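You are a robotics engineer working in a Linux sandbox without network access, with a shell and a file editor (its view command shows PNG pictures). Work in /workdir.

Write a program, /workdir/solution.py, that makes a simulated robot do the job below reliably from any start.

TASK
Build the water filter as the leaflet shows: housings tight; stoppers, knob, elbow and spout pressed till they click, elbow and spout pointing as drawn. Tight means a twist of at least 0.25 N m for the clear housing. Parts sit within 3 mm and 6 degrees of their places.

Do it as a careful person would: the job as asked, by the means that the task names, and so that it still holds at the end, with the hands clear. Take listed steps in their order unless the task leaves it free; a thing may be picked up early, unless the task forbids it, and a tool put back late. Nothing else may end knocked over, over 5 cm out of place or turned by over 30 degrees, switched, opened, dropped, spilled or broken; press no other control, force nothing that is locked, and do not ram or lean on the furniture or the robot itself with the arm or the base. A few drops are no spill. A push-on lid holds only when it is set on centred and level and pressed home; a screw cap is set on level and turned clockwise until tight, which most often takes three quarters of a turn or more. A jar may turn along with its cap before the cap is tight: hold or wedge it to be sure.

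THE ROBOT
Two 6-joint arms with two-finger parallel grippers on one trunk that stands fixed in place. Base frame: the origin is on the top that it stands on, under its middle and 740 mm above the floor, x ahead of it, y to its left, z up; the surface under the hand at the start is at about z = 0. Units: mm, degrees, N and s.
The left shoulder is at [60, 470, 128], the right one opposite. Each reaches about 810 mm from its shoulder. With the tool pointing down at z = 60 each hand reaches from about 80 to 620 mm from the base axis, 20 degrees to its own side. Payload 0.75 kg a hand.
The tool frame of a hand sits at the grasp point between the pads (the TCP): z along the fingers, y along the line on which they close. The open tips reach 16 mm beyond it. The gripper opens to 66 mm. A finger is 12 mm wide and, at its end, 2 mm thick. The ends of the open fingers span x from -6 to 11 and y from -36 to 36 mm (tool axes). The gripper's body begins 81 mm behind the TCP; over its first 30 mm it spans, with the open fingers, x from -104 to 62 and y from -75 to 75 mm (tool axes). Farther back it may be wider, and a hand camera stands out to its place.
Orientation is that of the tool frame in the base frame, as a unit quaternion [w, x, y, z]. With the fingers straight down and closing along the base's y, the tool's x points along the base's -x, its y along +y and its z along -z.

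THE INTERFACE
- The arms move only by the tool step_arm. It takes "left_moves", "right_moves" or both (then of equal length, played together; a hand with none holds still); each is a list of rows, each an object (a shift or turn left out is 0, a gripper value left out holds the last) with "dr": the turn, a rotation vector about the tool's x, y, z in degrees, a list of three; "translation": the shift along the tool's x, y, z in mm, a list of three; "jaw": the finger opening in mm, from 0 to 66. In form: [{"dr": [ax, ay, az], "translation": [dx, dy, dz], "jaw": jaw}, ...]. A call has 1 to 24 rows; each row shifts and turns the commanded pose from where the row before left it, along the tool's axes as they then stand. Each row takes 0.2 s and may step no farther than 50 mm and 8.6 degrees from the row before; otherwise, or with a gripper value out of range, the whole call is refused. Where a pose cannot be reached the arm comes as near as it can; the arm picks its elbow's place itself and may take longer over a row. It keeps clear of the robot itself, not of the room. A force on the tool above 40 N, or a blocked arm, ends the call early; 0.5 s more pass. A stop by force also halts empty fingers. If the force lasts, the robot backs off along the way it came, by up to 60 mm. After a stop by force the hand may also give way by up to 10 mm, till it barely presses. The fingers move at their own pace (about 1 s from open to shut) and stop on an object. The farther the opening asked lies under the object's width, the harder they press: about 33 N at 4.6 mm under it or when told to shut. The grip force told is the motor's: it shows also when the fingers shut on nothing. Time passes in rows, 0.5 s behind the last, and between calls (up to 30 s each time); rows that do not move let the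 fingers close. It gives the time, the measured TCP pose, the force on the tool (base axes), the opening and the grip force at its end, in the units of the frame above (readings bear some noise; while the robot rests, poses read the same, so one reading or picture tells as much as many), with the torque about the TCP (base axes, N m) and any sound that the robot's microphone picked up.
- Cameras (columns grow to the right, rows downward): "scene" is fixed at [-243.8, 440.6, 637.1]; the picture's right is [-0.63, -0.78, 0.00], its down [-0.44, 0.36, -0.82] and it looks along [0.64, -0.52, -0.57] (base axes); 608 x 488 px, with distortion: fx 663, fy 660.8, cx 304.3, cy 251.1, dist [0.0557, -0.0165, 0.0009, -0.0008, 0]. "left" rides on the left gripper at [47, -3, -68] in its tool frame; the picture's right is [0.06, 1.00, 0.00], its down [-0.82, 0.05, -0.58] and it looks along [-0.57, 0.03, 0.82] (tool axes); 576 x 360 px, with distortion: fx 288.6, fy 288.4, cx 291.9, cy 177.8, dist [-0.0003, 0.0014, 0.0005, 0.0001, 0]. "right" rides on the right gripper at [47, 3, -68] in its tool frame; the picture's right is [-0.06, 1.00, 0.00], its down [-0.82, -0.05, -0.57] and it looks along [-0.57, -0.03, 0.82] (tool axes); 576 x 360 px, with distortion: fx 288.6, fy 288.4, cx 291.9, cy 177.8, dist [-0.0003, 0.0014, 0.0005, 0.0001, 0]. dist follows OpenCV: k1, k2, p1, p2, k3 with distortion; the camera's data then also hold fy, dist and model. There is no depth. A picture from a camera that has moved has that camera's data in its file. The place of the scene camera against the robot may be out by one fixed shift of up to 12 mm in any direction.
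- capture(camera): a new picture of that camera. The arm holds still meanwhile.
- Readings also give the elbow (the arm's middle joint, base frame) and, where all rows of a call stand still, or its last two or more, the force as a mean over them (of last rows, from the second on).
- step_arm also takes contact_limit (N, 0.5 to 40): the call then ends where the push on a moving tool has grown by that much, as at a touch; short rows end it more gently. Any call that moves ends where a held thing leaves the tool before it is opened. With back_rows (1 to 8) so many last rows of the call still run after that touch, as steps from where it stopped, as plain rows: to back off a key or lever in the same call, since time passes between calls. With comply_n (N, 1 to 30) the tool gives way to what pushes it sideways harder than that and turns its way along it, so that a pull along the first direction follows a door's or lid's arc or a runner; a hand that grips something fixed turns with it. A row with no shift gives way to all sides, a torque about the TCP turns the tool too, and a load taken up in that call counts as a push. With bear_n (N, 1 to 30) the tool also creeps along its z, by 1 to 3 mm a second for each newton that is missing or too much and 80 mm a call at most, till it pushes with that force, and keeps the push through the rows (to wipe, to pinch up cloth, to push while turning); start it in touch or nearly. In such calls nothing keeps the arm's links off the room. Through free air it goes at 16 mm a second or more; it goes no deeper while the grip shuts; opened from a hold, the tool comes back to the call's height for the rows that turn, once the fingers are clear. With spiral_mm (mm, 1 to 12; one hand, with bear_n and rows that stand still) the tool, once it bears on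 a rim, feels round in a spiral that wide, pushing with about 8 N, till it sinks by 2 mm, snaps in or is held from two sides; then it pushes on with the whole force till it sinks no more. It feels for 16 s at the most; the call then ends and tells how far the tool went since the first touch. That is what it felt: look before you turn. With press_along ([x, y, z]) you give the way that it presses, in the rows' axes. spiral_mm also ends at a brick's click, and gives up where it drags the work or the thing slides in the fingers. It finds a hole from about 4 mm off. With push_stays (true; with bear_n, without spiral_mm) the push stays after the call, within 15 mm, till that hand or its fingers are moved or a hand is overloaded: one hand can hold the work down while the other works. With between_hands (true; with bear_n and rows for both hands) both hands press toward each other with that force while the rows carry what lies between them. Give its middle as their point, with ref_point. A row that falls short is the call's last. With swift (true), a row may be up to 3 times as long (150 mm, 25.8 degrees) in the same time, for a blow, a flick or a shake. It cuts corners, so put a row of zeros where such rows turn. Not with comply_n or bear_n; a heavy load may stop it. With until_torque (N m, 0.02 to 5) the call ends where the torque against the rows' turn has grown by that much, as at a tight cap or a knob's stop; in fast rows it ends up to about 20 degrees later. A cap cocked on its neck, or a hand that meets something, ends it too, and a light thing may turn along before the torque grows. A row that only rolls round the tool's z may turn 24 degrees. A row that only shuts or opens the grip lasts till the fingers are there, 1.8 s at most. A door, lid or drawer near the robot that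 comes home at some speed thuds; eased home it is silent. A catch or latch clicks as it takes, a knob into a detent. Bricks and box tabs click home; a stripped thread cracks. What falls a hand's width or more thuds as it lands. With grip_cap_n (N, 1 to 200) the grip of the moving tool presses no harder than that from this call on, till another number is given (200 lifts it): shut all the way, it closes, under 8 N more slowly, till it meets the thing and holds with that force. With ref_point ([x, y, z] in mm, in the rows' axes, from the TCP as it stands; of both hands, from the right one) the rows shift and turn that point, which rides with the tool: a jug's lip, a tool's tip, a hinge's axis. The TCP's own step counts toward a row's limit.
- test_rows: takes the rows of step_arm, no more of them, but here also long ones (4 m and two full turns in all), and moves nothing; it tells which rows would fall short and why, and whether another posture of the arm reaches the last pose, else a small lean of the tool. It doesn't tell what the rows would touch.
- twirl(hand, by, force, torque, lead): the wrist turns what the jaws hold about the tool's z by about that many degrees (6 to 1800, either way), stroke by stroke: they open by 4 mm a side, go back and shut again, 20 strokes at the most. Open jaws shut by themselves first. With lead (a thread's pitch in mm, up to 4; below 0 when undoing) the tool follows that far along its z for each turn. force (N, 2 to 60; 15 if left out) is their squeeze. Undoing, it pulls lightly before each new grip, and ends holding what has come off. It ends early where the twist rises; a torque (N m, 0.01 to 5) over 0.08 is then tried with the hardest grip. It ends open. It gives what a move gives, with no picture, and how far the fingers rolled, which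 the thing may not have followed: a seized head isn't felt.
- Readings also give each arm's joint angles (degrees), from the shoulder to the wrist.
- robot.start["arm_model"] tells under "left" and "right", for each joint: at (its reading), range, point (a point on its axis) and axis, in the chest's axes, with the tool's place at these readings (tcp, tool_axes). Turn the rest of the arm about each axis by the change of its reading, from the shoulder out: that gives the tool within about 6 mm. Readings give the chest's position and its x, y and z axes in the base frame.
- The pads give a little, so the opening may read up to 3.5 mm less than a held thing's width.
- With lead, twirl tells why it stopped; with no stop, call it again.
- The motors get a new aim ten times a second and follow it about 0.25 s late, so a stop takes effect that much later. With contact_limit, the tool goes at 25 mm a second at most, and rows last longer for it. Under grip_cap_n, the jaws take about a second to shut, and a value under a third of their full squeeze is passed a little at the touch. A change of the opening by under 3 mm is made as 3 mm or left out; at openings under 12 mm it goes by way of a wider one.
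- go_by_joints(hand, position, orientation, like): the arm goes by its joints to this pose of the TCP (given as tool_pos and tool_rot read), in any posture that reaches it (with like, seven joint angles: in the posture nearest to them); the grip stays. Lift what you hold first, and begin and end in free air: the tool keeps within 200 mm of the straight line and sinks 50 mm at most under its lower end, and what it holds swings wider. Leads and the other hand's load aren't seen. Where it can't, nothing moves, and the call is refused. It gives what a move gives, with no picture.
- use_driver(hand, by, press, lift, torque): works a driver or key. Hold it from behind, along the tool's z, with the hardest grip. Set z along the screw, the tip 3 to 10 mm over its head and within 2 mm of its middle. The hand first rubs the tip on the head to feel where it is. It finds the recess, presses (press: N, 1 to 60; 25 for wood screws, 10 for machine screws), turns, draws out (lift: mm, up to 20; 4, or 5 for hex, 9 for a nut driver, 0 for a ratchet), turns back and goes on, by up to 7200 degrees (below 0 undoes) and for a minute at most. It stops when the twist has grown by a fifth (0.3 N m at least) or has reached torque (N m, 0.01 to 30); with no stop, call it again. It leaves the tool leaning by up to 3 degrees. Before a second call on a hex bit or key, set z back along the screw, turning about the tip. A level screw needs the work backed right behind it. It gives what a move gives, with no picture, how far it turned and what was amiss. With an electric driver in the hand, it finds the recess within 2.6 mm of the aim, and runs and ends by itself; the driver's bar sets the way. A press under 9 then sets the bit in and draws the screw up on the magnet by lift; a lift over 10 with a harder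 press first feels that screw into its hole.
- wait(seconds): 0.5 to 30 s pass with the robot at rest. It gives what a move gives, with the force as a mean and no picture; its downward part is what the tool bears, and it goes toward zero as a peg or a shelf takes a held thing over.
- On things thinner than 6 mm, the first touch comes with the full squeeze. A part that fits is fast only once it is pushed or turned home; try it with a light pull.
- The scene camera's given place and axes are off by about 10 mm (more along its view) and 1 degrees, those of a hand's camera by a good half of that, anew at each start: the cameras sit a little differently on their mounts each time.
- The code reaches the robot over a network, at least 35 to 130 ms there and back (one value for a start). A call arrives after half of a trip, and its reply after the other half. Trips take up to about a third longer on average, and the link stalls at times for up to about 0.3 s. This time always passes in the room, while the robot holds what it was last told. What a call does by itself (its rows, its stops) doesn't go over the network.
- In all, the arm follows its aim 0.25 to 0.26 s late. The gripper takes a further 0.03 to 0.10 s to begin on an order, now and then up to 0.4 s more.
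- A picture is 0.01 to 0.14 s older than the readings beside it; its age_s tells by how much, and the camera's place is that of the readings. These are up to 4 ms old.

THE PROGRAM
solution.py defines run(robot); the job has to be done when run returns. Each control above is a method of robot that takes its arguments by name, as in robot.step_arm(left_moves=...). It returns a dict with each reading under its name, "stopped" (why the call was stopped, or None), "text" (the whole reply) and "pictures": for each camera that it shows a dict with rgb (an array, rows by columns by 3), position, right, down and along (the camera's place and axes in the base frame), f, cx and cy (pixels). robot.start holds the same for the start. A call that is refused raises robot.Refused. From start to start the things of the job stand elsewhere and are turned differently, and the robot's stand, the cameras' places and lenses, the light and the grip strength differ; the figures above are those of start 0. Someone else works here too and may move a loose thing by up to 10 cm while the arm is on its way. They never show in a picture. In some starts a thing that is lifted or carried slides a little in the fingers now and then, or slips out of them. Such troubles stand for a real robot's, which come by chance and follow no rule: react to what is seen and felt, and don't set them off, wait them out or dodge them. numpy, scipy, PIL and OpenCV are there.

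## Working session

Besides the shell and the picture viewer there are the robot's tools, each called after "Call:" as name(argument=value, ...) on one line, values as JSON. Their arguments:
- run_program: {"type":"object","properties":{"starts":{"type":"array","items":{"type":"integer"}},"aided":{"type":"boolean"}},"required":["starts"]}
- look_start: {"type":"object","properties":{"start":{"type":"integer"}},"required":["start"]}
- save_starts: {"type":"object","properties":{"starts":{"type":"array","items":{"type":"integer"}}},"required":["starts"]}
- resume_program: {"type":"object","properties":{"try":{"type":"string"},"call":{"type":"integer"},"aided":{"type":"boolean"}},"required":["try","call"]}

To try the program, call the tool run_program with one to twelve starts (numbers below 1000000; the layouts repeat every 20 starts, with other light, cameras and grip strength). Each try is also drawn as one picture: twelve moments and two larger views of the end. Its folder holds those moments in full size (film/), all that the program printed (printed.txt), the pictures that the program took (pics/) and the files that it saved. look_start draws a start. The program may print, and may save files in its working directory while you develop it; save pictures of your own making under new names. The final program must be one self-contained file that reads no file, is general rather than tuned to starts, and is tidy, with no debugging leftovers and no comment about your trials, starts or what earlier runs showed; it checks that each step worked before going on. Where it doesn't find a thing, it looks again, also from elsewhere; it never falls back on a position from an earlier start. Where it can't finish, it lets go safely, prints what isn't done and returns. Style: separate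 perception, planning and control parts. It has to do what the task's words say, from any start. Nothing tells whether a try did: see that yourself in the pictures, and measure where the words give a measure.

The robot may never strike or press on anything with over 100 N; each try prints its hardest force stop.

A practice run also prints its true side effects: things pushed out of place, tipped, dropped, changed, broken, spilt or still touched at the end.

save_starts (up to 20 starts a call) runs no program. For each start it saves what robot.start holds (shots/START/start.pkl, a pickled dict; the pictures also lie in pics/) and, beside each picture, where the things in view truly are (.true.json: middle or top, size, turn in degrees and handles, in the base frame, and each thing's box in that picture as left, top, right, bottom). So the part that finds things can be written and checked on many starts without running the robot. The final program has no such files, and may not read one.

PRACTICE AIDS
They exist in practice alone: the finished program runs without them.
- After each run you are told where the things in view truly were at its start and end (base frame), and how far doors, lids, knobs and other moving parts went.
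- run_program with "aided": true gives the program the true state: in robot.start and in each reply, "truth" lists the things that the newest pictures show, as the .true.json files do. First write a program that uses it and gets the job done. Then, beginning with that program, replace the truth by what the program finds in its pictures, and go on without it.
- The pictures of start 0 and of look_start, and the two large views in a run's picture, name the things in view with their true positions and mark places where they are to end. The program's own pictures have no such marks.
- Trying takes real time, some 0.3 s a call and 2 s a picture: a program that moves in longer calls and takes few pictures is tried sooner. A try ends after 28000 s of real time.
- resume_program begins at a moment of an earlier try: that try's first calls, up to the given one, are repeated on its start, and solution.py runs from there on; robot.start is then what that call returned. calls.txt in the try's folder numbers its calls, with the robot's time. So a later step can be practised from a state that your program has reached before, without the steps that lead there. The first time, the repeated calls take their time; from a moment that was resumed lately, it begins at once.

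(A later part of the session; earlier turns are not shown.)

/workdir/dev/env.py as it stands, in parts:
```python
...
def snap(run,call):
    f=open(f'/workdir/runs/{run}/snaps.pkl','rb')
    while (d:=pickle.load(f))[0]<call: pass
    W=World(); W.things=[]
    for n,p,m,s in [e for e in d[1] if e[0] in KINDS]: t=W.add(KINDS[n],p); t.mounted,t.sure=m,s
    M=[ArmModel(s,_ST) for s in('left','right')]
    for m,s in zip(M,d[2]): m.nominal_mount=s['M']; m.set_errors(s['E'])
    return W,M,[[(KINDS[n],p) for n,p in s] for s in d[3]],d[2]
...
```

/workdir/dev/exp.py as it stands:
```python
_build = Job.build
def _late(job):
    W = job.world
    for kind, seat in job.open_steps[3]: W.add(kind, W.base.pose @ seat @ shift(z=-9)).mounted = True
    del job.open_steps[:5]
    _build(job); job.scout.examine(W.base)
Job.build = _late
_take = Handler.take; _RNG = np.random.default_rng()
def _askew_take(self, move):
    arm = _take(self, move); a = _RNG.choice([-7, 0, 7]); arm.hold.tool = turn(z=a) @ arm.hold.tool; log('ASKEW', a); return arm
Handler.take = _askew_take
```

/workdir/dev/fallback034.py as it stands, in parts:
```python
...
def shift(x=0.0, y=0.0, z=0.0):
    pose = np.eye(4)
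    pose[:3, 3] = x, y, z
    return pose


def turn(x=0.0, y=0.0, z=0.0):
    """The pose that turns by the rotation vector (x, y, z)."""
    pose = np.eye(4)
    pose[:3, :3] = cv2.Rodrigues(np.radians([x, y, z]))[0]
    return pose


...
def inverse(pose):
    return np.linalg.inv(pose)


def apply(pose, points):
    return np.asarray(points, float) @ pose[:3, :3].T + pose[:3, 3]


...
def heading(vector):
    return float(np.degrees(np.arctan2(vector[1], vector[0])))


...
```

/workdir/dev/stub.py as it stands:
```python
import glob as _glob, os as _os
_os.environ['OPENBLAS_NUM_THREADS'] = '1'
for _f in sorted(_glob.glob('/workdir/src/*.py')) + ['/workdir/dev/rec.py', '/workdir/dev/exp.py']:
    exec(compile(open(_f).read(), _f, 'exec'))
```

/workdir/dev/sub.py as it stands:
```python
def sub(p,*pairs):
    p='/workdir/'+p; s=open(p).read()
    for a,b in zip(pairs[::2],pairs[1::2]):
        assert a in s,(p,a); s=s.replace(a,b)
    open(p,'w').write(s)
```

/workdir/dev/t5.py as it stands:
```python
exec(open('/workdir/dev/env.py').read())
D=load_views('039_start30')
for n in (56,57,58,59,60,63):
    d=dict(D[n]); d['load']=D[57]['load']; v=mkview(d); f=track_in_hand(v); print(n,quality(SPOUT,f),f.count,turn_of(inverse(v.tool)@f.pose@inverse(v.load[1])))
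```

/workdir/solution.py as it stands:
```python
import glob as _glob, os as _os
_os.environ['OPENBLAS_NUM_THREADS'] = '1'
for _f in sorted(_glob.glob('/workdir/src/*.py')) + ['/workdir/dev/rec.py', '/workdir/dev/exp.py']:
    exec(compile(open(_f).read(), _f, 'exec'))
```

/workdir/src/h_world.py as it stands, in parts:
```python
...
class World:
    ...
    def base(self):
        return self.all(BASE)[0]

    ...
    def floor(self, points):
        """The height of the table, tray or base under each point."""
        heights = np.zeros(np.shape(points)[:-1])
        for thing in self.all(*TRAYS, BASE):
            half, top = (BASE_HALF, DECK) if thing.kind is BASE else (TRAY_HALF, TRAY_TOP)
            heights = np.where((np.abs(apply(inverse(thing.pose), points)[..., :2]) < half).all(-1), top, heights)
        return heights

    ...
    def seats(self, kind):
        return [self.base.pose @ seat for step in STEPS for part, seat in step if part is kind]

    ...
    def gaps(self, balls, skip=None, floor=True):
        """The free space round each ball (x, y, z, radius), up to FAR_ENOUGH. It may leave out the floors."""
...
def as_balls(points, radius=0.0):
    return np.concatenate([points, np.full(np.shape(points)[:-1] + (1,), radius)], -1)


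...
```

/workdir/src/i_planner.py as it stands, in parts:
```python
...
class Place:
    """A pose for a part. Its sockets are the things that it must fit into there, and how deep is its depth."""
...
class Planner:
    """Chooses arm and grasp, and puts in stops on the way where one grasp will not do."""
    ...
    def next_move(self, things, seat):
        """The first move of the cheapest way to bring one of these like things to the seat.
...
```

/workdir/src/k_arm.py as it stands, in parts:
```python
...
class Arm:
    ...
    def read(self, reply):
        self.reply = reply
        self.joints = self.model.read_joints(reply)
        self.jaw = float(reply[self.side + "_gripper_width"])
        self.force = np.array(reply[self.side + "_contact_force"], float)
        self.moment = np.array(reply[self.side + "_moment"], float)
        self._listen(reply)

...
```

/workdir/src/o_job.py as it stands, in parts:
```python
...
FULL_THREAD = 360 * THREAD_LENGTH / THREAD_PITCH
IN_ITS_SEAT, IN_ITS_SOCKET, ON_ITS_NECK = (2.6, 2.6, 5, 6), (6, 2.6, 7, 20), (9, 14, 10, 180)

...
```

```bash
cd /workdir && cat dev/rec.py dev/env.py dev/build.py dev/header.txt; cat /tmp/t5.py; cat dev/exp_late.py; ls runs | tail -20; df -h /workdir
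```

```text
# ---- dev recorder ----
import pickle as _pickle, time as _time, traceback as _tb, sys as _sys, json as _json
np.set_printoptions(precision=1, suppress=True, linewidth=220)
_LOG = open('log.txt', 'w'); _VIEWS = open('views.pkl', 'wb'); _N = dict(calls=0, views=0, t=0, truth=None)
def log(*a):
    print(f"[{_N['calls']}]", *[round(float(x), 2) if isinstance(x, (float, np.floating)) else x for x in a], file=_LOG); _LOG.flush()
class Rec:
    def __init__(s, robot): s._r = robot; s.start = robot.start; s.Refused = robot.Refused; s.truth = robot.start.get('truth')
    def __getattr__(s, name):
        def call(**kw):
            if _N['calls'] > MAX_CALLS: raise RuntimeError('too many calls')
            r = getattr(s._r, name)(**kw); _N['calls'] += 1; s.truth = _N['truth'] = r.get('truth'); _N['t'] = r.get('time', _N['t'])
            if name == 'capture':
                s.pic = list(r['pictures'].values())[0]
                if 'heard' in r.get('text', ''): log('CAPTURE', r['text'][:300])
            else:
                extra = [l for l in r['text'].split('\n') if l and not l.startswith(('left_', 'right_', 'chest', 'time', 'left joints allow', 'right joints allow', 'truth', 'stops so far'))]
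                if extra or r['stopped']: log('<<', ' | '.join(extra)[:170])
            return r
        return call
def _wrap(owner, name, after=None, before=None):
    f = owner[name] if isinstance(owner, dict) else getattr(owner, name)
    def g(*a, **k):
        if before: before(*a, **k)
        r = f(*a, **k)
        if after: after(r, *a, **k)
        return r
    if isinstance(owner, dict): owner[name] = g
    else: setattr(owner, name, staticmethod(g) if isinstance(owner.__dict__[name], staticmethod) else g)
def _looked(v, self):
    v.number = _N['views']; _N['views'] += 1; pic = dict(self.robot.pic); pic['rgb'] = cv2.imencode('.jpg', np.asarray(pic['rgb']), [cv2.IMWRITE_JPEG_QUALITY, 98, cv2.IMWRITE_JPEG_SAMPLING_FACTOR, cv2.IMWRITE_JPEG_SAMPLING_FACTOR_444])[1]; W = _N['job'].world
    _pickle.dump(dict(n=v.number, call=_N['calls'], tag=_sys._getframe(2).f_code.co_name, side=self.side, pic=pic, joints=v.joints, jaw=v.jaw, errors=self.model.errors.copy(), mount0=self.model.nominal_mount, truth=self.robot.truth,
                      load=self.held and (self.held.kind.name, self.in_hand), world=[(t.kind.name, t.pose.copy()) for t in W.things if t is not self.held and t.kind.rests]), _VIEWS); _VIEWS.flush()
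_wrap(Arm, 'look', _looked)
_TN = {'white cartridge': 'sediment', 'black cartridge': 'carbon', 'orange cartridge': 'ceramic'}
def tstr(t):
    c = sorted([u for u in _N['truth'] or [] if _TN.get(t.kind.name, t.kind.name) in u['name']], key=lambda u: length(u['centre'] - t.middle))
    return f"TRUE {np.array(c[0]['centre'])} y{c[0]['yaw']} t{c[0]['tilt']}" if c else ''
def pstr(t): return f"{t.kind.name} {t.middle} y{wrap(heading(t.pose[:3, 0]) + 180):.0f} t{angle_between(t.pose[:3, 2], UP):.0f}"
def _fit(tag, kind, f, pose): log(' ', tag, f"v{_N['views'] - 1} q{quality(kind, f):.2f} n{f.count}", f.pose[:3, 3] - pose[:3, 3], turn_of(f.pose @ inverse(pose)))
_G = globals()
_wrap(_G, 'track', lambda f, fitter, kind, pose, reach=1: reach == 1 and _fit('track', kind, f, pose))
_wrap(_G, 'track_socket', lambda f, fitter, pose, seat: log('  socket', f'{f.score:.2f} n{f.count}', (f.pose @ inverse(pose) @ seat - seat)[:3, 3], turn_of(f.pose @ inverse(pose))))
_wrap(_G, 'track_in_hand', lambda f, v: _fit('inhand', v.load[0].kind, f, v.tool @ v.load[1]))
_wrap(_G, 'track_roll', lambda f, fitter, kind, pose: _fit('rollfit', kind, f, pose))
_wrap(Handler, '_roll', lambda r, s, arm, m, t: log('  ROLL', r, tstr(Thing(arm.held.kind, t)), tstr(s.world.base)))
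_wrap(Finder, 'find', lambda r, s, c, rad, *a, **k: log('  find', f"v{_N['views'] - 1} r{rad}", s.kind.name, [f"{s.merit(f):.2f} {pstr(Thing(s.kind, f.pose))[len(s.kind.name):]}" for f in r]))
_wrap(Handler, 'take', None, lambda s, m: log('MOVE', pstr(m.thing), m.side, f'w{m.hold.pinch.width} lean{m.hold.lean} cost{m.cost:.1f} ->', m.end[:3, 3], f'd{m.source.depth},{m.place.depth}', f"{_N['t']:.0f}s"))
_wrap(Handler, '_grip', lambda arm, s, m: log('  grip jaw', arm.jaw, arm.reply[arm.side + '_gripper_force'], 'off', to_vector(inverse(m.hold.tool) @ arm.hold.tool)[:3], tstr(m.thing)))
_wrap(Handler, '_lower', lambda r, s, arm, T, p: log('  lower', 'ok' if r else 'BLOCKED', (arm.tool @ arm.in_hand - T)[:3, 3], 'f', arm.force))
_wrap(Arm, 'bear', lambda r, arm, pose, F, point=(0, 0, 0): F[2] < -5 and log('  bear', -F[2], apply(arm.tool, point), 'f', arm.force))
_wrap(Handler, '_look_back', lambda r, s, arm, t: log('  put', pstr(t), 'sure' if t.sure else 'UNSURE', tstr(t)))
_TW = []
_wrap(Screwing, 'make_stroke', lambda r, s: s.tight and log('  stroke', s.arm.side, s.stroke, 'lean', s.hold.lean, 'free', np.round(100 * np.array(s.free_twists)).astype(int)))
_wrap(Screwing, '_turn_to', lambda r, s, *a, **k: _TW.append(round(100 * s.arm.moment[2])))
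_wrap(Screwing, '_wind_up', lambda r, s: log('  windup', round(s.turned), s.tight, _TW), lambda s: _TW.__init__([round(100 * s.arm.moment[2])]))
_wrap(Handler, 'screw', lambda r, *a: log('SCREWED', r))
_wrap(Handler, 'press_home', lambda r, *a: log('POKE', a[1].clicked))
for _n in ('pressing_stance', 'steering_stance'): _wrap(Planner, _n, lambda m, s, t, _n=_n: log('STANCE', _n[:5], pstr(t), 'askew', min(askew(t, q) for q in s.world.seats(t.kind)), m.side, f'w{m.hold.pinch.width} lean{m.hold.lean} cost{m.cost:.1f}'))
_wrap(Scout, 'examine', lambda r, s, t, *a: log('EXAMINE', r, pstr(t), tstr(t)))
_wrap(Scout, 'search', None, lambda s, t: log('SEARCH', pstr(t), tstr(t)))
_wrap(Job, '_recover', None, lambda s, e: log('FAILURE', repr(e), [f.name for f in _tb.extract_tb(e.__traceback__) if f.name != 'g'][2:]))
def _snapshot(job, *a):
    arms = [dict({k: getattr(a, k) for k in ('command', 'goal', 'sag', 'leaning', 'joints', 'jaw')}, E=a.model.errors, M=a.model.nominal_mount) for a in job.rig.arms.values()]
    _pickle.dump((_N['calls'], [(t.kind.name, t.pose, t.mounted, t.sure) for t in job.world.things], arms, [[(k.name, p) for k, p in s] for s in job.open_steps]), _SNAPS); _SNAPS.flush()
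_SNAPS = open('snaps.pkl', 'wb'); _wrap(Job, '_advance', None, _snapshot)
_wrap(Job, '__init__', lambda r, s, robot: _N.update(job=s))
def restore(robot, folder, call):
    f = open(f'/workdir/runs/{folder}/snaps.pkl', 'rb'); K = {k.name: k for k in list(_G.values()) + CARTRIDGES if isinstance(k, Kind)}
    while (d := _pickle.load(f))[0] < call: pass
    assert d[0] == call, d[0]
    robot.start = _pickle.load(open('/workdir/shots/0/start.pkl', 'rb')); job = Job(robot); W = job.world; W.things = []; _N['calls'] = call
    for n, p, m, s in [e for e in d[1] if e[0] in K]: t = W.add(K[n], p); t.mounted, t.sure = m, s
    for a, s in zip(job.rig.arms.values(), d[2]): a.model.nominal_mount = s.pop('M'); a.model.set_errors(s.pop('E')); a.__dict__.update(s)
    job.open_steps = [[(K[n], p) for n, p in s] for s in d[3]]; return job
_run = run
def run(robot):
    robot = Rec(robot); t = _time.process_time()
    try:
        if not RESUME: return _run(robot)
        job = restore(robot, *RESUME); EXPERIMENT(job); job.stand_clear()
    except GiveUp as e: log('GIVEUP', e)
    except Exception: log(_tb.format_exc()); print('dev: exception')
    finally: log('END', f"{_N['t']:.0f}s cpu {_time.process_time() - t:.0f}s views {_N['views']}")
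MAX_CALLS = 1700; RESUME = None; EXPERIMENT = Job.build
import glob, pickle, sys, json, time, os
os.environ['OPENBLAS_NUM_THREADS']='1'
sys.path.insert(0,'/workdir/dev')
for _f in sorted(glob.glob('/workdir/src/*.py')): exec(compile(open(_f).read(),_f,'exec'))
from mont import montage
np.set_printoptions(precision=2, suppress=True, linewidth=200)
def draw(v,items,scale=1.5,step=4,in_hand=False,mask=False):
    im=np.clip(v.image[:,:,::-1],0,255).astype(np.uint8).copy()
    if mask: im[v.free==0,0]=160
    im=cv2.resize(im,None,fx=scale,fy=scale,interpolation=cv2.INTER_CUBIC)
    for it in items:
        for c in Fitter([v],it[0],in_hand=in_hand).contours(it[1],step):
            for u in c.pixels: cv2.circle(im,tuple(np.round(((u+.5)*scale-.5)*16).astype(int).tolist()),11,it[2] if len(it)>2 else (0,0,255),-1,cv2.LINE_AA,4)
    return im
def save(ims,cols,scale=1.0,labels=None,name='a'): cv2.imwrite(f'/workdir/view/{name}.jpg',montage(ims,cols,scale,labels),[1,92])
def load_views(run):
    out=[]; f=open(f'/workdir/runs/{run}/views.pkl','rb')
    while True:
        try: out.append(pickle.load(f))
        except Exception: return out
_ST=pickle.load(open('/workdir/shots/0/start.pkl','rb'))
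def mkview(d,errors=None,load=None):
    if d.get('load'): load=(Thing(KINDS[d['load'][0]],np.eye(4)),d['load'][1])
    m=ArmModel(d['side'],_ST); m.nominal_mount=d['mount0']; m.set_errors(d['errors'] if errors is None else errors)
    pic=dict(d['pic']); pic['rgb']=cv2.imdecode(pic['rgb'],1)
    v=View(pic,m,d['joints'],d['jaw'],load); v.truth=d['truth']; v.number=d['n']; return v
def crop(v,items,centre,size,out=400,step=3,in_hand=False,flip=True):
    c=v.pixels(np.array([centre],float))[0]; d=apply(inverse(v.pose),centre)[2]; half=size/2*v.focal[0]/d; s=out/(2*half)
    sg=-1 if flip else 1
    M=np.array([[sg*s,0,out/2-sg*s*c[0]],[0,sg*s,out/2-sg*s*c[1]]])
    im=cv2.warpAffine(np.clip(v.image[:,:,::-1],0,255).astype(np.uint8),M,(out,out),flags=cv2.INTER_CUBIC)
    for it in items:
        for k in Fitter([v],it[0],in_hand=in_hand).contours(it[1],step):
            for u in k.pixels@M[:,:2].T+M[:,2]: cv2.circle(im,tuple(np.round(u*16).astype(int).tolist()),14,it[2] if len(it)>2 else (0,0,255),-1,cv2.LINE_AA,4)
    return im
def strength(v,solids,T,px=1.5,blockers=()):
    cs=Fitter([v],solids,blockers).contours(T,px)
    if not cs: return np.zeros(0)
    c=cs[0]; return length(sample(v.slope_x,c.pixels)*c.normals[:,:1]+sample(v.slope_y,c.pixels)*c.normals[:,1:])
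def tune(par,build,vts,keys,span=1.5,N=9):
    for k in keys:
        ds=np.linspace(-span,span,N); sc=[]
        for d in ds:
            S=build({**par,k:par[k]+d}); sc.append(np.mean(np.sqrt(np.concatenate([strength(v,S,T) for v,T in vts]))))
        i=int(np.clip(np.argmax(sc),1,N-2)); l,m,r=sc[i-1:i+2]
        par[k]=round(float(par[k]+ds[i]+np.clip(0.5*(l-r)/min(l-2*m+r,-1e-9),-1,1)*(ds[1]-ds[0])),2)
    return par
KINDS={k.name:k for k in list(globals().values())+CARTRIDGES if isinstance(k,Kind)}
def replayed(run):
    E,TH=pickle.load(open(f'/workdir/runs/{run}/replay.pkl','rb')); W=World()
    for n,p in TH:
        if KINDS[n].rests: W.add(KINDS[n],p)
    W.mark_explored(); return W,[mkview(d,E[d['side']=='right']) for d in load_views(run)]
def snap(run,call):
    f=open(f'/workdir/runs/{run}/snaps.pkl','rb')
    while (d:=pickle.load(f))[0]<call: pass
    W=World(); W.things=[]
    for n,p,m,s in [e for e in d[1] if e[0] in KINDS]: t=W.add(KINDS[n],p); t.mounted,t.sure=m,s
    M=[ArmModel(s,_ST) for s in('left','right')]
    for m,s in zip(M,d[2]): m.nominal_mount=s['M']; m.set_errors(s['E'])
    return W,M,[[(KINDS[n],p) for n,p in s] for s in d[3]],d[2]
def world_of(d):
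    W=World()
    for n,p in d['world']: W.add(KINDS[n],p)
    return W
class _Fake:
    def __init__(s,cam,side): s.mount=ArmModel(side,_ST).mount; s.T=cam@inverse(s.mount)
    def tool(s,j): return s.T
def picview(path,jaw):
    j=json.load(open(path[:-4]+'.json')); j['rgb']=cv2.imread(path)[:,:,::-1]
    return View(j,_Fake(given_camera_pose(j),'left' if 'left' in path else 'right'),None,jaw)
def on_base(v,B):
    best=None
    for k in range(6):
        r=np.random.default_rng(k); g=(v.tool@from_vector(r.normal(size=6)*(4,4,4,2,2,2)*(k>0))@inverse(v.tool))@B
        f=Fitter([v],BASE.solids[:1]+[post(*n,157,173,17.8) for n in NECKS]+[post(*n,37,51,25.9,'as') for n in NECKS]+BASE.solids[10:11]).fit(g,spread_about(v.tool,g,[7,7,7,3,3,3]),6)
        if best is None or f.score*f.count>best.score*best.count: best=f
    v.model.T=B@inverse(best.pose)@v.model.T; v.refresh(); return best
import glob,sys
head=open('/workdir/dev/header.txt').read()
text=head+''.join(open(f).read() for f in sorted(glob.glob('/workdir/src/*.py')))
open('/workdir/solution.py','w').write(text); compile(text,'solution.py','exec'); print(len(text.splitlines()),'lines')
"""Builds the water filter of the leaflet with two soft arms and their hand cameras.

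Perception fits the known shapes of the kit to the edges in the pictures, and calibrates both arms on
them at each start. Planning keeps a model of the table and chooses arms, grasps, regrasps and paths.
Control does one move at a time and looks, feels and listens whether it has worked.
"""

exec(open('/workdir/dev/env.py').read())
WS=pickle.load(open('/workdir/dev/spout_snaps.pkl','rb'))
for k in (0,3,8,10,11,14):
    W,M,_,_=snap(*WS[k]); P=Planner(W,M); t=W.all(SPOUT)[0]; seat=Place(W.seats(SPOUT)[0],[W.base]); t0=time.time()
    for i in range(4):
        m=P.next_move([t],seat); print(k,m.side,m.hold.pinch.tip,m.hold.lean,round(m.cost,1),m.end[:3,3],round(heading((inverse(seat.pose)@m.end)[:3,0])),m.place.depth,f'{time.time()-t0:.0f}s'); t.pose=m.end@shift(z=-3.5)
        if m.place is seat: break
_build = Job.build
def _late(job):
    for kind, seat in job.open_steps[3]: job.world.add(kind, job.world.base.pose @ seat @ shift(z=-9)).mounted = True
    del job.open_steps[:4]
    _build(job)
Job.build = _late
040_start94
040_start97
040_start99
041_start80
042_start121
042_start122
042_start123
042_start125
042_start126
042_start129
042_start131
042_start132
043_start121
043_start126
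043_start129
043_start131
043_start80
043_start88
043_start90
043_start94
Filesystem      Size  Used Avail Use% Mounted on
/dev/vda        252G  3.6G   78G   5% /
```

```bash
cd /workdir && python3 - <<'E'
exec(open('/workdir/dev/sub.py').read())
sub('src/o_job.py', "(6, 2.6, 7, 20)", "(6, 2.6, 7, 12)")
E
cat > /tmp/t6.py <<'E'
exec(open('/workdir/dev/env.py').read())
WS=pickle.load(open('/workdir/dev/spout_snaps.pkl','rb'))
print(WS)
rng=np.random.default_rng(0)
for k in (0,8):
    W,M,_,_=snap(*WS[k]); P=Planner(W,M); t=W.all(SPOUT)[0]; seat=Place(W.seats(SPOUT)[0],[W.base]); t0=time.time()
    print('base',W.base.pose[:3,3],heading(W.base.pose[:3,0]),[ (x.pose[:3,3]) for x in W.all(*TRAYS)], seat.pose[:3,3])
    for trial in range(5):
        while True:
            pose=shift(*(seat.pose[:2,3]+rng.uniform(-150,150,2)),0)@turn(z=rng.uniform(0,360))@SPOUT.rests[trial%2]
            sk=apply(pose,SPOUT.skin); fl=W.floor(sk)
            if fl.min()==fl.max()<30 and sk[:,0].min()>90:
                pose[2,3]+=fl[0]
                if W.gaps(as_balls(sk),t,False).min()>2: break
        t.pose=pose; print('lying',t.middle,round(heading(pose[:3,2])))
        for i in range(4):
            try: m=P.next_move([t],seat)
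            except NoWay as e: print('   NOWAY',e); break
            print('   ',k,m.side,m.hold.pinch.tip,m.hold.lean,round(m.cost,1),m.end[:3,3],round(heading((inverse(seat.pose)@m.end)[:3,0])),m.place.depth,f'{time.time()-t0:.0f}s'); t.pose=m.end@shift(z=-3.5)
            if m.place is seat: break
E
python3 /tmp/t6.py; python3 /tmp/t5.py
```

```text
{2: ('042_start122', 786), 4: ('040_start84', 760), 7: ('040_start87', 745), 12: ('042_start132', 728), 14: ('040_start94', 761), 15: ('032_start35', 713), 18: ('032_start38', 858), 0: ('040_start80', 795), 1: ('042_start121', 763), 5: ('042_start125', 693), 9: ('042_start129', 802), 11: ('042_start131', 721), 13: ('038_start73', 783), 16: ('038_start76', 792), 8: ('040_start88', 722), 10: ('040_start90', 900), 17: ('040_start97', 749), 19: ('040_start99', 732), 3: ('042_start123', 818), 6: ('042_start126', 761)}
base [ 364.31 -136.55    0.  ] 109.70564992554483 [array([398.05, 189.15,  -3.14]), array([ 395.35, -454.65,   -1.41])] [365.94 -10.63  34.3 ]
lying [168.9   51.47   5.42] 143
    0 left 46 70 12.4 [365.94 -10.63  34.3 ] 0 16.0 20s
lying [429.94 156.93   9.42] 66
    0 left 46 50 16.0 [365.94 -10.63  39.5 ] -40 12.0 34s
    0 left 46 20 7.0 [365.94 -10.63  34.3 ] 0 16.0 34s
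lying [178.96  31.18   5.42] -167
    0 left 24 80 27.0 [365.94 -10.63  39.5 ] 40 12.0 48s
    0 left 46 20 7.0 [365.94 -10.63  34.3 ] 0 16.0 49s
lying [460.09 -10.81   5.42] 135
   NOWAY no grasp brings the spout to its seat
lying [ 212.34 -220.59    5.42] -137
    0 right 46 70 21.6 [365.94 -10.63  39.5 ] 120 12.0 78s
    0 right 46 10 12.1 [365.94 -10.63  39.5 ] 40 12.0 92s
    0 left 46 20 7.0 [365.94 -10.63  34.3 ] 0 16.0 93s
base [323.43 -93.77   0.  ] 94.49702630003975 [array([400.85, 237.38,  -2.49]), array([ 397.18, -406.23,   -1.63])] [358.04  27.31  34.3 ]
lying [443.57   7.58   5.42] 94
    8 left 46 50 13.7 [358.04  27.31  39.5 ] 40 12.0 15s
    8 left 46 20 6.9 [358.04  27.31  34.3 ] 0 16.0 16s
lying [438.48 -12.49   5.42] -50
    8 right 46 70 16.2 [358.04  27.31  39.5 ] 100 12.0 30s
    8 left 46 10 7.4 [358.04  27.31  34.3 ] 0 16.0 31s
lying [159.32  -1.73   5.42] 117
    8 left 46 60 14.2 [358.04  27.31  39.5 ] 40 12.0 45s
    8 left 46 20 6.9 [358.04  27.31  34.3 ] 0 16.0 46s
lying [433.38 193.96   9.42] 154
    8 left 46 50 15.7 [358.04  27.31  39.5 ] -40 12.0 61s
    8 left 46 20 6.9 [358.04  27.31  34.3 ] 0 16.0 62s
lying [193.07  71.     5.42] 160
    8 left 46 50 14.2 [358.04  27.31  39.5 ] 40 12.0 77s
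    8 left 46 20 6.9 [358.04  27.31  34.3 ] 0 16.0 77s
0 right 46 10 11.4 [365.94 -10.63  39.5 ] 40 12.0 21s
0 left 46 20 7.0 [365.94 -10.63  34.3 ] 0 16.0 22s
3 right 46 20 7.7 [245.84  59.    34.3 ] 0 16.0 1s
8 right 46 40 13.0 [358.04  27.31  39.5 ] 100 12.0 15s
8 left 46 10 7.4 [358.04  27.31  34.3 ] 0 16.0 15s
10 right 46 30 9.1 [262.55  49.87  34.3 ] 0 16.0 1s
11 right 46 30 8.2 [414.14  15.77  34.3 ] 0 16.0 1s
14 right 46 10 12.8 [390.55 -76.84  39.5 ] 20 12.0 14s
14 left 46 30 8.1 [390.55 -76.84  34.3 ] 0 16.0 15s
```

```bash
cd /workdir && : > dev/exp.py && cp dev/stub.py solution.py && awk 'length>120 {print FILENAME": "FNR": "length}' src/*.py
```

```text
src/h_world.py: 13: 121
src/i_planner.py: 317: 122
src/i_planner.py: 319: 121
```

Call:
run_program(starts=[140,148,150,154,135,136,138,133], aided=true)

```text
start 140: the program ran to its end; ended at 1572 s after 964 calls; force stops 0; side effects: none; picture: runs/044_start140/film.png
truly, at the start (base frame, mm): filter base middle [365.0, -134.0, 33.0], turned 110.0 degrees; seal ring middle [316.0, 274.0, 14.0], turned -90.0 degrees; sediment cartridge middle [493.0, 106.0, 49.0], turned -90.0 degrees; seal ring middle [316.0, 190.0, 14.0], turned -90.0 degrees; carbon cartridge middle [493.0, 274.0, 49.0], turned -90.0 degrees; seal ring middle [316.0, 106.0, 14.0], turned -90.0 degrees; ceramic cartridge middle [493.0, 190.0, 49.0], turned -90.0 degrees; drip catcher middle [354.0, -493.0, 14.0], turned -111.0 degrees; green stopper middle [413.0, 274.0, 13.0], turned -90.0 degrees; clear housing middle [496.0, -366.0, 72.0], turned -90.0 degrees; green stopper middle [379.0, 174.0, 13.0], turned -43.0 degrees; clear housing middle [496.0, -450.0, 72.0], turned -90.0 degrees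; green stopper middle [402.0, 233.0, 13.0], turned 163.0 degrees; clear housing middle [496.0, -534.0, 72.0], turned -90.0 degrees; inlet elbow middle [383.0, -362.0, 12.0], turned 178.0 degrees; valve knob middle [313.0, -375.0, 13.0], turned -90.0 degrees
truly, at the end (base frame, mm): filter base middle [366.0, -133.0, 33.0], turned 109.0 degrees; seal ring middle [303.0, -55.0, 35.0], turned 79.0 degrees; sediment cartridge middle [366.0, -233.0, 94.0], turned 124.0 degrees; seal ring middle [334.0, -144.0, 34.0], turned 154.0 degrees; carbon cartridge middle [334.0, -144.0, 94.0], turned -146.0 degrees; ceramic cartridge middle [303.0, -55.0, 94.0], turned -176.0 degrees; drip catcher middle [398.0, -90.0, 42.0], turned 109.0 degrees; clear housing middle [303.0, -54.0, 105.0], turned -17.0 degrees; clear housing middle [334.0, -144.0, 105.0], turned 119.0 degrees; clear housing middle [366.0, -233.0, 105.0], turned -151.0 degrees; inlet elbow middle [450.0, -237.0, 52.0], turned 109.0 degrees; valve knob middle [425.0, -167.0, 46.0], turned -71.0 degrees; spout middle [383.0, -46.0, 110.0], turned 111.0 degrees; parts tray middle [396.0, -450.0, 12.0], turned -90.0 degrees; red towel middle [499.0, 540.0, 23.0], its own corners [[538.0, 570.0, 6.0], [544.0, 657.0, 15.0], [511.0, 527.0, 56.0], [421.0, 423.0, 1.0]], 20% lying open

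start 148: the program ran to its end; ended at 1316 s after 835 calls; force stops 0; side effects: none; picture: runs/044_start148/film.png
truly, at the start (base frame, mm): filter base middle [320.0, -92.0, 33.0], turned 96.0 degrees; seal ring middle [316.0, 324.0, 14.0], turned -90.0 degrees; sediment cartridge middle [493.0, 156.0, 49.0], turned -90.0 degrees; seal ring middle [316.0, 240.0, 14.0], turned -90.0 degrees; carbon cartridge middle [493.0, 324.0, 49.0], turned -90.0 degrees; seal ring middle [316.0, 156.0, 14.0], turned -90.0 degrees; ceramic cartridge middle [493.0, 240.0, 49.0], turned -90.0 degrees; drip catcher middle [321.0, -421.0, 14.0], turned 69.0 degrees; green stopper middle [413.0, 324.0, 13.0], turned -90.0 degrees; clear housing middle [496.0, -316.0, 72.0], turned -90.0 degrees; green stopper middle [429.0, 273.0, 13.0], turned -175.0 degrees; clear housing middle [496.0, -400.0, 72.0], turned -90.0 degrees; green stopper middle [414.0, 119.0, 13.0], turned 113.0 degrees; clear housing middle [496.0, -484.0, 72.0], turned -90.0 degrees; inlet elbow middle [419.0, -305.0, 12.0], turned 77.0 degrees; valve knob middle [374.0, -305.0, 13.0], turned 161.0 degrees
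truly, at the end (base frame, mm): filter base middle [319.0, -92.0, 33.0], turned 96.0 degrees; seal ring middle [277.0, -1.0, 35.0], turned 20.0 degrees; sediment cartridge middle [295.0, -190.0, 94.0], turned 155.0 degrees; seal ring middle [285.0, -95.0, 35.0], turned 20.0 degrees; carbon cartridge middle [285.0, -95.0, 94.0], turned -130.0 degrees; seal ring middle [294.0, -190.0, 35.0], turned 110.0 degrees; ceramic cartridge middle [276.0, 0.0, 94.0], turned -115.0 degrees; drip catcher middle [361.0, -58.0, 42.0], turned -84.0 degrees; clear housing middle [276.0, 0.0, 105.0], turned -43.0 degrees; green stopper middle [285.0, -95.0, 140.0], turned -21.0 degrees; clear housing middle [286.0, -95.0, 105.0], turned 16.0 degrees; green stopper middle [295.0, -190.0, 140.0], turned 72.0 degrees; clear housing middle [295.0, -190.0, 105.0], turned -166.0 degrees; inlet elbow middle [376.0, -213.0, 52.0], turned 96.0 degrees; valve knob middle [368.0, -139.0, 46.0], turned -134.0 degrees; spout middle [357.0, -12.0, 110.0], turned 97.0 degrees

start 150: the program ran to its end; ended at 1558 s after 929 calls; force stops 0; side effects: none; picture: runs/044_start150/film.png
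truly, at the start (base frame, mm): filter base middle [345.0, -45.0, 33.0], turned 150.0 degrees; seal ring middle [301.0, 395.0, 14.0], turned -88.0 degrees; sediment cartridge middle [484.0, 233.0, 49.0], turned -88.0 degrees; seal ring middle [304.0, 311.0, 14.0], turned -88.0 degrees; carbon cartridge middle [478.0, 401.0, 49.0], turned -88.0 degrees; seal ring middle [307.0, 228.0, 14.0], turned -88.0 degrees; ceramic cartridge middle [481.0, 317.0, 49.0], turned -88.0 degrees; drip catcher middle [329.0, -247.0, 14.0], turned -2.0 degrees; green stopper middle [398.0, 399.0, 13.0], turned -88.0 degrees; clear housing middle [496.0, -266.0, 72.0], turned -90.0 degrees; green stopper middle [373.0, 269.0, 13.0], turned 8.0 degrees; clear housing middle [496.0, -350.0, 72.0], turned -90.0 degrees; green stopper middle [416.0, 266.0, 13.0], turned -22.0 degrees; clear housing middle [496.0, -434.0, 72.0], turned -90.0 degrees; inlet elbow middle [434.0, -281.0, 12.0], turned 6.0 degrees; valve knob middle [368.0, -386.0, 13.0], turned 167.0 degrees
truly, at the end (base frame, mm): filter base middle [345.0, -44.0, 33.0], turned 150.0 degrees; seal ring middle [246.0, -27.0, 34.0], turned 19.0 degrees; sediment cartridge middle [410.0, -120.0, 94.0], turned 138.0 degrees; seal ring middle [328.0, -74.0, 35.0], turned 17.0 degrees; carbon cartridge middle [328.0, -74.0, 94.0], turned -132.0 degrees; seal ring middle [410.0, -121.0, 35.0], turned 48.0 degrees; ceramic cartridge middle [245.0, -26.0, 94.0], turned -132.0 degrees; drip catcher middle [341.0, 10.0, 42.0], turned -30.0 degrees; clear housing middle [328.0, -74.0, 105.0], turned -79.0 degrees; clear housing middle [245.0, -26.0, 105.0], turned -6.0 degrees; clear housing middle [410.0, -121.0, 105.0], turned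 -170.0 degrees; inlet elbow middle [476.0, -69.0, 52.0], turned 150.0 degrees; valve knob middle [412.0, -32.0, 46.0], turned 3.0 degrees; spout middle [300.0, 32.0, 110.0], turned 150.0 degrees; parts tray middle [397.0, -348.0, 12.0], turned -90.0 degrees; parts tray middle [386.0, 314.0, 6.0], turned -88.0 degrees

start 154: the program ran to its end; ended at 1325 s after 819 calls; force stops 0; side effects: none; picture: runs/044_start154/film.png
truly, at the start (base frame, mm): filter base middle [344.0, -196.0, 33.0], turned 91.0 degrees; seal ring middle [316.0, 224.0, 14.0], turned -90.0 degrees; sediment cartridge middle [493.0, 56.0, 49.0], turned -90.0 degrees; seal ring middle [316.0, 140.0, 14.0], turned -90.0 degrees; carbon cartridge middle [493.0, 224.0, 49.0], turned -90.0 degrees; seal ring middle [316.0, 56.0, 14.0], turned -90.0 degrees; ceramic cartridge middle [493.0, 140.0, 49.0], turned -90.0 degrees; drip catcher middle [330.0, -562.0, 14.0], turned 127.0 degrees; green stopper middle [413.0, 224.0, 13.0], turned -90.0 degrees; clear housing middle [496.0, -416.0, 72.0], turned -90.0 degrees; green stopper middle [379.0, 95.0, 13.0], turned 102.0 degrees; clear housing middle [496.0, -500.0, 72.0], turned -90.0 degrees; green stopper middle [446.0, 101.0, 13.0], turned -100.0 degrees; clear housing middle [496.0, -584.0, 72.0], turned -90.0 degrees; inlet elbow middle [301.0, -400.0, 12.0], turned 70.0 degrees; valve knob middle [336.0, -456.0, 13.0], turned -84.0 degrees
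truly, at the end (base frame, mm): filter base middle [344.0, -196.0, 33.0], turned 91.0 degrees; seal ring middle [310.0, -102.0, 35.0], turned 79.0 degrees; sediment cartridge middle [312.0, -291.0, 94.0], turned 76.0 degrees; carbon cartridge middle [310.0, -196.0, 94.0], turned -74.0 degrees; seal ring middle [311.0, -292.0, 34.0], turned 105.0 degrees; ceramic cartridge middle [309.0, -101.0, 94.0], turned -119.0 degrees; drip catcher middle [387.0, -165.0, 42.0], turned 91.0 degrees; clear housing middle [311.0, -291.0, 105.0], turned 175.0 degrees; green stopper middle [312.0, -291.0, 140.0], turned 44.0 degrees; clear housing middle [310.0, -196.0, 105.0], turned -153.0 degrees; clear housing middle [309.0, -101.0, 105.0], turned -127.0 degrees; inlet elbow middle [390.0, -322.0, 52.0], turned 92.0 degrees; valve knob middle [389.0, -247.0, 46.0], turned 157.0 degrees; spout middle [388.0, -119.0, 110.0], turned 91.0 degrees; parts tray middle [396.0, -499.0, 12.0], turned -90.0 degrees

start 135: the program ran to its end; ended at 1263 s after 780 calls; force stops 0; side effects: none; picture: runs/044_start135/film.png
truly, at the start (base frame, mm): filter base middle [288.0, -87.0, 33.0], turned -176.0 degrees; seal ring middle [266.0, 324.0, 14.0], turned -90.0 degrees; sediment cartridge middle [443.0, 156.0, 49.0], turned -90.0 degrees; seal ring middle [266.0, 240.0, 14.0], turned -90.0 degrees; carbon cartridge middle [443.0, 324.0, 49.0], turned -90.0 degrees; seal ring middle [266.0, 156.0, 14.0], turned -90.0 degrees; ceramic cartridge middle [443.0, 240.0, 49.0], turned -90.0 degrees; drip catcher middle [257.0, -443.0, 14.0], turned -87.0 degrees; green stopper middle [363.0, 324.0, 13.0], turned -90.0 degrees; clear housing middle [433.0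, -310.0, 72.0], turned -87.0 degrees; green stopper middle [361.0, 190.0, 13.0], turned -138.0 degrees; clear housing middle [437.0, -393.0, 72.0], turned -87.0 degrees; green stopper middle [349.0, 119.0, 13.0], turned -105.0 degrees; clear housing middle [442.0, -477.0, 72.0], turned -87.0 degrees; inlet elbow middle [301.0, -314.0, 12.0], turned 126.0 degrees; valve knob middle [372.0, -288.0, 13.0], turned 148.0 degrees
truly, at the end (base frame, mm): filter base middle [288.0, -88.0, 33.0], turned -176.0 degrees; seal ring middle [195.0, -128.0, 34.0], turned 64.0 degrees; sediment cartridge middle [385.0, -116.0, 94.0], turned 169.0 degrees; seal ring middle [289.0, -123.0, 35.0], turned 48.0 degrees; carbon cartridge middle [290.0, -122.0, 94.0], turned -147.0 degrees; seal ring middle [385.0, -116.0, 34.0], turned -116.0 degrees; ceramic cartridge middle [196.0, -127.0, 94.0], turned -131.0 degrees; drip catcher middle [256.0, -45.0, 42.0], turned 4.0 degrees; clear housing middle [385.0, -116.0, 105.0], turned 77.0 degrees; green stopper middle [196.0, -127.0, 140.0], turned -11.0 degrees; clear housing middle [290.0, -122.0, 105.0], turned 123.0 degrees; clear housing middle [196.0, -128.0, 105.0], turned -14.0 degrees; inlet elbow middle [412.0, -36.0, 52.0], turned -177.0 degrees; valve knob middle [338.0, -41.0, 46.0], turned 166.0 degrees; spout middle [210.0, -48.0, 110.0], turned -176.0 degrees; parts tray middle [339.0, -399.0, 12.0], turned -87.0 degrees

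start 136: the program ran to its end; ended at 1299 s after 812 calls; force stops 0; side effects: none; picture: runs/044_start136/film.png
truly, at the start (base frame, mm): filter base middle [322.0, -82.0, 33.0], turned 156.0 degrees; seal ring middle [299.0, 317.0, 14.0], turned -87.0 degrees; sediment cartridge middle [485.0, 158.0, 49.0], turned -87.0 degrees; seal ring middle [304.0, 233.0, 14.0], turned -87.0 degrees; carbon cartridge middle [476.0, 326.0, 49.0], turned -87.0 degrees; seal ring middle [308.0, 149.0, 14.0], turned -87.0 degrees; ceramic cartridge middle [480.0, 242.0, 49.0], turned -87.0 degrees; drip catcher middle [313.0, -440.0, 14.0], turned -90.0 degrees; green stopper middle [396.0, 322.0, 13.0], turned -87.0 degrees; clear housing middle [496.0, -316.0, 72.0], turned -90.0 degrees; green stopper middle [431.0, 259.0, 13.0], turned -67.0 degrees; clear housing middle [496.0, -400.0, 72.0], turned -90.0 degrees; green stopper middle [411.0, 197.0, 13.0], turned -71.0 degrees; clear housing middle [496.0, -484.0, 72.0], turned -90.0 degrees; inlet elbow middle [380.0, -318.0, 12.0], turned -179.0 degrees; valve knob middle [305.0, -304.0, 13.0], turned 83.0 degrees
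truly, at the end (base frame, mm): filter base middle [321.0, -83.0, 33.0], turned 156.0 degrees; seal ring middle [220.0, -76.0, 34.0], turned 83.0 degrees; sediment cartridge middle [394.0, -153.0, 94.0], turned 172.0 degrees; seal ring middle [307.0, -114.0, 35.0], turned 52.0 degrees; carbon cartridge middle [307.0, -114.0, 94.0], turned -143.0 degrees; seal ring middle [394.0, -154.0, 35.0], turned -96.0 degrees; ceramic cartridge middle [221.0, -75.0, 94.0], turned -157.0 degrees; drip catcher middle [313.0, -30.0, 42.0], turned -24.0 degrees; clear housing middle [221.0, -75.0, 105.0], turned 46.0 degrees; green stopper middle [221.0, -75.0, 140.0], turned 118.0 degrees; clear housing middle [307.0, -114.0, 105.0], turned -178.0 degrees; clear housing middle [394.0, -154.0, 105.0], turned -137.0 degrees; inlet elbow middle [455.0, -96.0, 52.0], turned 155.0 degrees; valve knob middle [387.0, -65.0, 46.0], turned 88.0 degrees; spout middle [270.0, -12.0, 110.0], turned 156.0 degrees; parts tray middle [396.0, -400.0, 12.0], turned -90.0 degrees

start 138: the program ran to its end; ended at 703 s after 396 calls; force stops 0; side effects: none; picture: runs/044_start138/film.png
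truly, at the start (base frame, mm): filter base middle [368.0, -138.0, 33.0], turned -78.0 degrees; seal ring middle [254.0, 310.0, 14.0], turned -89.0 degrees; sediment cartridge middle [433.0, 145.0, 49.0], turned -89.0 degrees; seal ring middle [255.0, 226.0, 14.0], turned -89.0 degrees; carbon cartridge middle [431.0, 313.0, 49.0], turned -89.0 degrees; seal ring middle [256.0, 142.0, 14.0], turned -89.0 degrees; ceramic cartridge middle [432.0, 229.0, 49.0], turned -89.0 degrees; drip catcher middle [263.0, -490.0, 14.0], turned -90.0 degrees; green stopper middle [351.0, 312.0, 13.0], turned -89.0 degrees; clear housing middle [446.0, -366.0, 72.0], turned -90.0 degrees; green stopper middle [376.0, 217.0, 13.0], turned -94.0 degrees; clear housing middle [446.0, -450.0, 72.0], turned -90.0 degrees; green stopper middle [342.0, 83.0, 9.0], turned 79.0 degrees; clear housing middle [446.0, -534.0, 72.0], turned -90.0 degrees; inlet elbow middle [315.0, -507.0, 12.0], turned -64.0 degrees; valve knob middle [296.0, -379.0, 13.0], turned -81.0 degrees
truly, at the end (base frame, mm): 
Stopped: no grasp brings the stopper to its seat. Not mounted: stopper, housing, housing, housing, drip catcher, knob, elbow, spout.

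start 133: the program ran to its end; ended at 1356 s after 841 calls; force stops 0; side effects: none; picture: runs/044_start133/film.png
truly, at the start (base frame, mm): filter base middle [355.0, -145.0, 33.0], turned 173.0 degrees; seal ring middle [299.0, 319.0, 14.0], turned -87.0 degrees; sediment cartridge middle [485.0, 161.0, 49.0], turned -87.0 degrees; seal ring middle [303.0, 236.0, 14.0], turned -87.0 degrees; carbon cartridge middle [475.0, 329.0, 49.0], turned -87.0 degrees; seal ring middle [308.0, 152.0, 14.0], turned -87.0 degrees; ceramic cartridge middle [480.0, 245.0, 49.0], turned -87.0 degrees; drip catcher middle [313.0, -440.0, 14.0], turned -90.0 degrees; green stopper middle [395.0, 325.0, 13.0], turned -87.0 degrees; clear housing middle [496.0, -316.0, 72.0], turned -90.0 degrees; clear housing middle [496.0, -400.0, 72.0], turned -90.0 degrees; green stopper middle [395.0, 125.0, 13.0], turned 91.0 degrees; clear housing middle [496.0, -484.0, 72.0], turned -90.0 degrees; inlet elbow middle [353.0, -369.0, 12.0], turned 39.0 degrees; valve knob middle [416.0, -315.0, 13.0], turned 120.0 degrees; spout middle [410.0, -444.0, 80.0], turned -90.0 degrees
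truly, at the end (base frame, mm): filter base middle [353.0, -147.0, 33.0], turned 173.0 degrees; seal ring middle [255.0, -171.0, 35.0], turned -3.0 degrees; sediment cartridge middle [444.0, -192.0, 94.0], turned 168.0 degrees; seal ring middle [349.0, -181.0, 35.0], turned -169.0 degrees; carbon cartridge middle [350.0, -181.0, 94.0], turned -50.0 degrees; seal ring middle [443.0, -192.0, 35.0], turned -103.0 degrees; ceramic cartridge middle [255.0, -170.0, 94.0], turned 131.0 degrees; drip catcher middle [329.0, -99.0, 42.0], turned -7.0 degrees; green stopper middle [255.0, -170.0, 140.0], turned 101.0 degrees; clear housing middle [255.0, -170.0, 105.0], turned 51.0 degrees; green stopper middle [350.0, -181.0, 140.0], turned -30.0 degrees; clear housing middle [349.0, -181.0, 105.0], turned -115.0 degrees; clear housing middle [444.0, -192.0, 105.0], turned -176.0 degrees; inlet elbow middle [484.0, -119.0, 52.0], turned 173.0 degrees; valve knob middle [410.0, -110.0, 46.0], turned -157.0 degrees; spout middle [283.0, -94.0, 110.0], turned 174.0 degrees
```

```bash
cd /workdir; for s in 140 148 150 154 135 136 138 133; do echo == $s; grep "FAILURE\|BLOCKED\|UNSURE\|POKE\|STANCE\|SEARCH\|END" runs/044_start$s/log.txt | cut -c1-220; done; tail -30 runs/044_start138/log.txt | cut -c1-220; python3 -c "
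import json,glob
for f in glob.glob('/workdir/shots/18/pics/*.true.json'):
    d=json.load(open(f)); 
    for t in (d if isinstance(d,list) else d.get('things',[])):
        if 'stopper' in t['name'] or 'tray' in t['name']: print(f[-20:],t['name'],t.get('centre'),t.get('yaw'))
"
```

```text
== 140
[103]   lower BLOCKED [ 1.6 -1.1 35.5] f [-3.8  7.7 -2.2]
[626]   put drip catcher [ 120.  -125.    10.2] y-120 t0 UNSURE TRUE [ 121. -124.   10.] y60.0 t0
[721] FAILURE Lost('the elbow is not where it was') ['_bring', 'take', '_grip']
[721] SEARCH elbow [ 382.5 -363.6   11.9] y178 t90 TRUE [ 296. -393.   12.] y178.0 t90
[746] FAILURE NoWay('there is no free path for the arm') ['_bring', 'take', '_grip', '_stand_off', 'approach', 'travel', 'route']
[880]   lower BLOCKED [ 0.9 -0.2 -3.9] f [4.1 6.6 8.3]
[964] END 1572s cpu 245s views 120
== 148
[155]   lower BLOCKED [-1.9 -0.2 17.2] f [ 1.7 -2.4  8.6]
[758]   lower BLOCKED [-1.3  0.9 -3.7] f [2.6 4.4 5.3]
[771]   put spout [396.2  36.  113.6] y-165 t0 UNSURE TRUE [396.  41. 109.] y-166.0 t3
[835] END 1316s cpu 179s views 106
== 150
[236] FAILURE NoWay('the left arm cannot reach the pose') ['_bring', 'put', '_lower', 'settle', 'glide', 'joints_for']
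[251]   put stopper [135.  145.    8.9] y105 t0 UNSURE TRUE [139. 141.   9.] y-102.0 t0
[785]   put elbow [405.  70.   9.] y-120 t90 UNSURE TRUE [407.  71.   8.] y-119.0 t90
[929] END 1558s cpu 210s views 113
== 154
[729]   lower BLOCKED [ 0.4  0.1 -3.4] f [2.2 3.  5.6]
[819] END 1326s cpu 180s views 99
== 135
[678]   lower BLOCKED [ 2.   0.1 14.5] f [ 2.3  1.3 10. ]
[780] END 1263s cpu 181s views 92
== 136
[175]   put white cartridge [ 393.  -152.4   93.4] y125 t0 UNSURE TRUE [ 394. -151.   94.] y172.0 t0
[812] END 1298s cpu 173s views 93
== 138
[188]   put white cartridge [386.1 -37.5  93.1] y117 t0 UNSURE TRUE [380. -38.  94.] y-152.0 t0
[380] FAILURE Lost('the stopper is not where it was') ['_bring', 'take', '_grip']
[380] SEARCH stopper [195.8  -4.1   9.7] y-120 t0 TRUE [239.  13.  16.] y176.0 t154
[395] FAILURE NoWay('no grasp brings the stopper to its seat') ['_bring', 'next_move', '_make_room']
[395] FAILURE NoWay('no grasp brings the stopper to its seat') ['_bring', 'next_move', '_make_room']
[395] FAILURE NoWay('no grasp brings the stopper to its seat') ['_bring', 'next_move', '_make_room']
[395] FAILURE NoWay('no grasp brings the stopper to its seat') ['_bring', 'next_move', '_make_room']
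[395] FAILURE NoWay('no grasp brings the stopper to its seat') ['_bring', 'next_move', '_make_room']
[395] FAILURE NoWay('no grasp brings the stopper to its seat') ['_bring', 'next_move', '_make_room']
[395] FAILURE NoWay('no grasp brings the stopper to its seat') ['_bring', 'next_move', '_make_room']
[395] FAILURE NoWay('no grasp brings the stopper to its seat') ['_bring', 'next_move', '_make_room']
[396] END 703s cpu 470s views 66
== 133
[102]   lower BLOCKED [ 0.7 -0.4 45. ] f [-6.6 16.8 -4.2]
[150]   lower BLOCKED [ 1.3 -1.2 15.6] f [ 0.5 -2.8  5.6]
[841] END 1356s cpu 178s views 95
[345]   lower ok [-1.9 -1.2  2. ] f [ 1.7  1.1 11. ]
[346]   bear 12.0 [ 403.7 -130.9  133. ] f [ 8.1  5.7 15.8]
[347] << heard: snap
[347]   bear 17.0 [ 402.8 -132.1  131.9] f [ 8.1  5.9 18.8]
[351]   track v55 q0.85 n67 [-1.  -0.5 -0.4] [-0. -0.  0.]
[351]   put stopper [ 405.  -129.9  139.9] y72 t0 sure TRUE [ 401. -131.  140.] y-135.0 t0
[351] MOVE stopper [354.2 313.9  12.9] y180 t0 left w23.5 lean0 cost14.7 -> [195.  -5.   0.] d0.0,0.0 592s
[354]   track v56 q1.01 n87 [0.2 0.4 0.5] [-0.  0. -0.]
[359]   grip jaw 22.3 29.8 off [-0.5 -0.  -0.1] TRUE [351. 312.  13.] y-89.0 t0
[363]   inhand v57 q1.00 n59 [ 0.1  0.1 -0.6] [-0.1  0.   0. ]
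[373]   bear 7.0 [195.6  -4.3   0.8] f [ 0.6 -2.3 13.4]
[373]   lower ok [0.6 0.7 0.8] f [ 0.6 -2.3 13.4]
[377]   track v58 q1.03 n88 [0.8 0.9 0.7] [-0.1 -0.  -0. ]
[377]   put stopper [195.8  -4.1   9.7] y-120 t0 sure TRUE [192.  -6.   9.] y46.0 t0
[377] MOVE stopper [195.8  -4.1   9.7] y-120 t0 right w23.5 lean0 cost8.6 -> [ 426.6 -222.4  131.3] d0.0,8.0 630s
[380]   track v59 q0.00 n86 [-0.  0. -0.] [-0. -0. -0.]
[380] FAILURE Lost('the stopper is not where it was') ['_bring', 'take', '_grip']
[380] SEARCH stopper [195.8  -4.1   9.7] y-120 t0 TRUE [239.  13.  16.] y176.0 t154
[387]   find v62 r200.0 stopper ['0.85  [285.7  36.5   2.2] y180 t4']
[395]   find v65 r30 stopper ['0.92  [287.   37.9   8.9] y0 t180']
[395] EXAMINE True stopper [287.   37.9   8.9] y0 t180 
[395] FAILURE NoWay('no grasp brings the stopper to its seat') ['_bring', 'next_move', '_make_room']
[395] FAILURE NoWay('no grasp brings the stopper to its seat') ['_bring', 'next_move', '_make_room']
[395] FAILURE NoWay('no grasp brings the stopper to its seat') ['_bring', 'next_move', '_make_room']
[395] FAILURE NoWay('no grasp brings the stopper to its seat') ['_bring', 'next_move', '_make_room']
[395] FAILURE NoWay('no grasp brings the stopper to its seat') ['_bring', 'next_move', '_make_room']
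[395] FAILURE NoWay('no grasp brings the stopper to its seat') ['_bring', 'next_move', '_make_room']
[395] FAILURE NoWay('no grasp brings the stopper to its seat') ['_bring', 'next_move', '_make_room']
[395] FAILURE NoWay('no grasp brings the stopper to its seat') ['_bring', 'next_move', '_make_room']
[396] END 703s cpu 470s views 66
/000_scene.true.json green stopper [351.0, 312.0, 13.0] -89.0
/000_scene.true.json green stopper [376.0, 217.0, 13.0] -94.0
/000_scene.true.json green stopper [342.0, 83.0, 9.0] 79.0
/000_right.true.json green stopper [351.0, 312.0, 13.0] -89.0
/000_right.true.json green stopper [376.0, 217.0, 13.0] -94.0
/000_right.true.json green stopper [342.0, 83.0, 9.0] 79.0
s/000_left.true.json green stopper [351.0, 312.0, 13.0] -89.0
s/000_left.true.json green stopper [376.0, 217.0, 13.0] -94.0
s/000_left.true.json green stopper [342.0, 83.0, 9.0] 79.0
```

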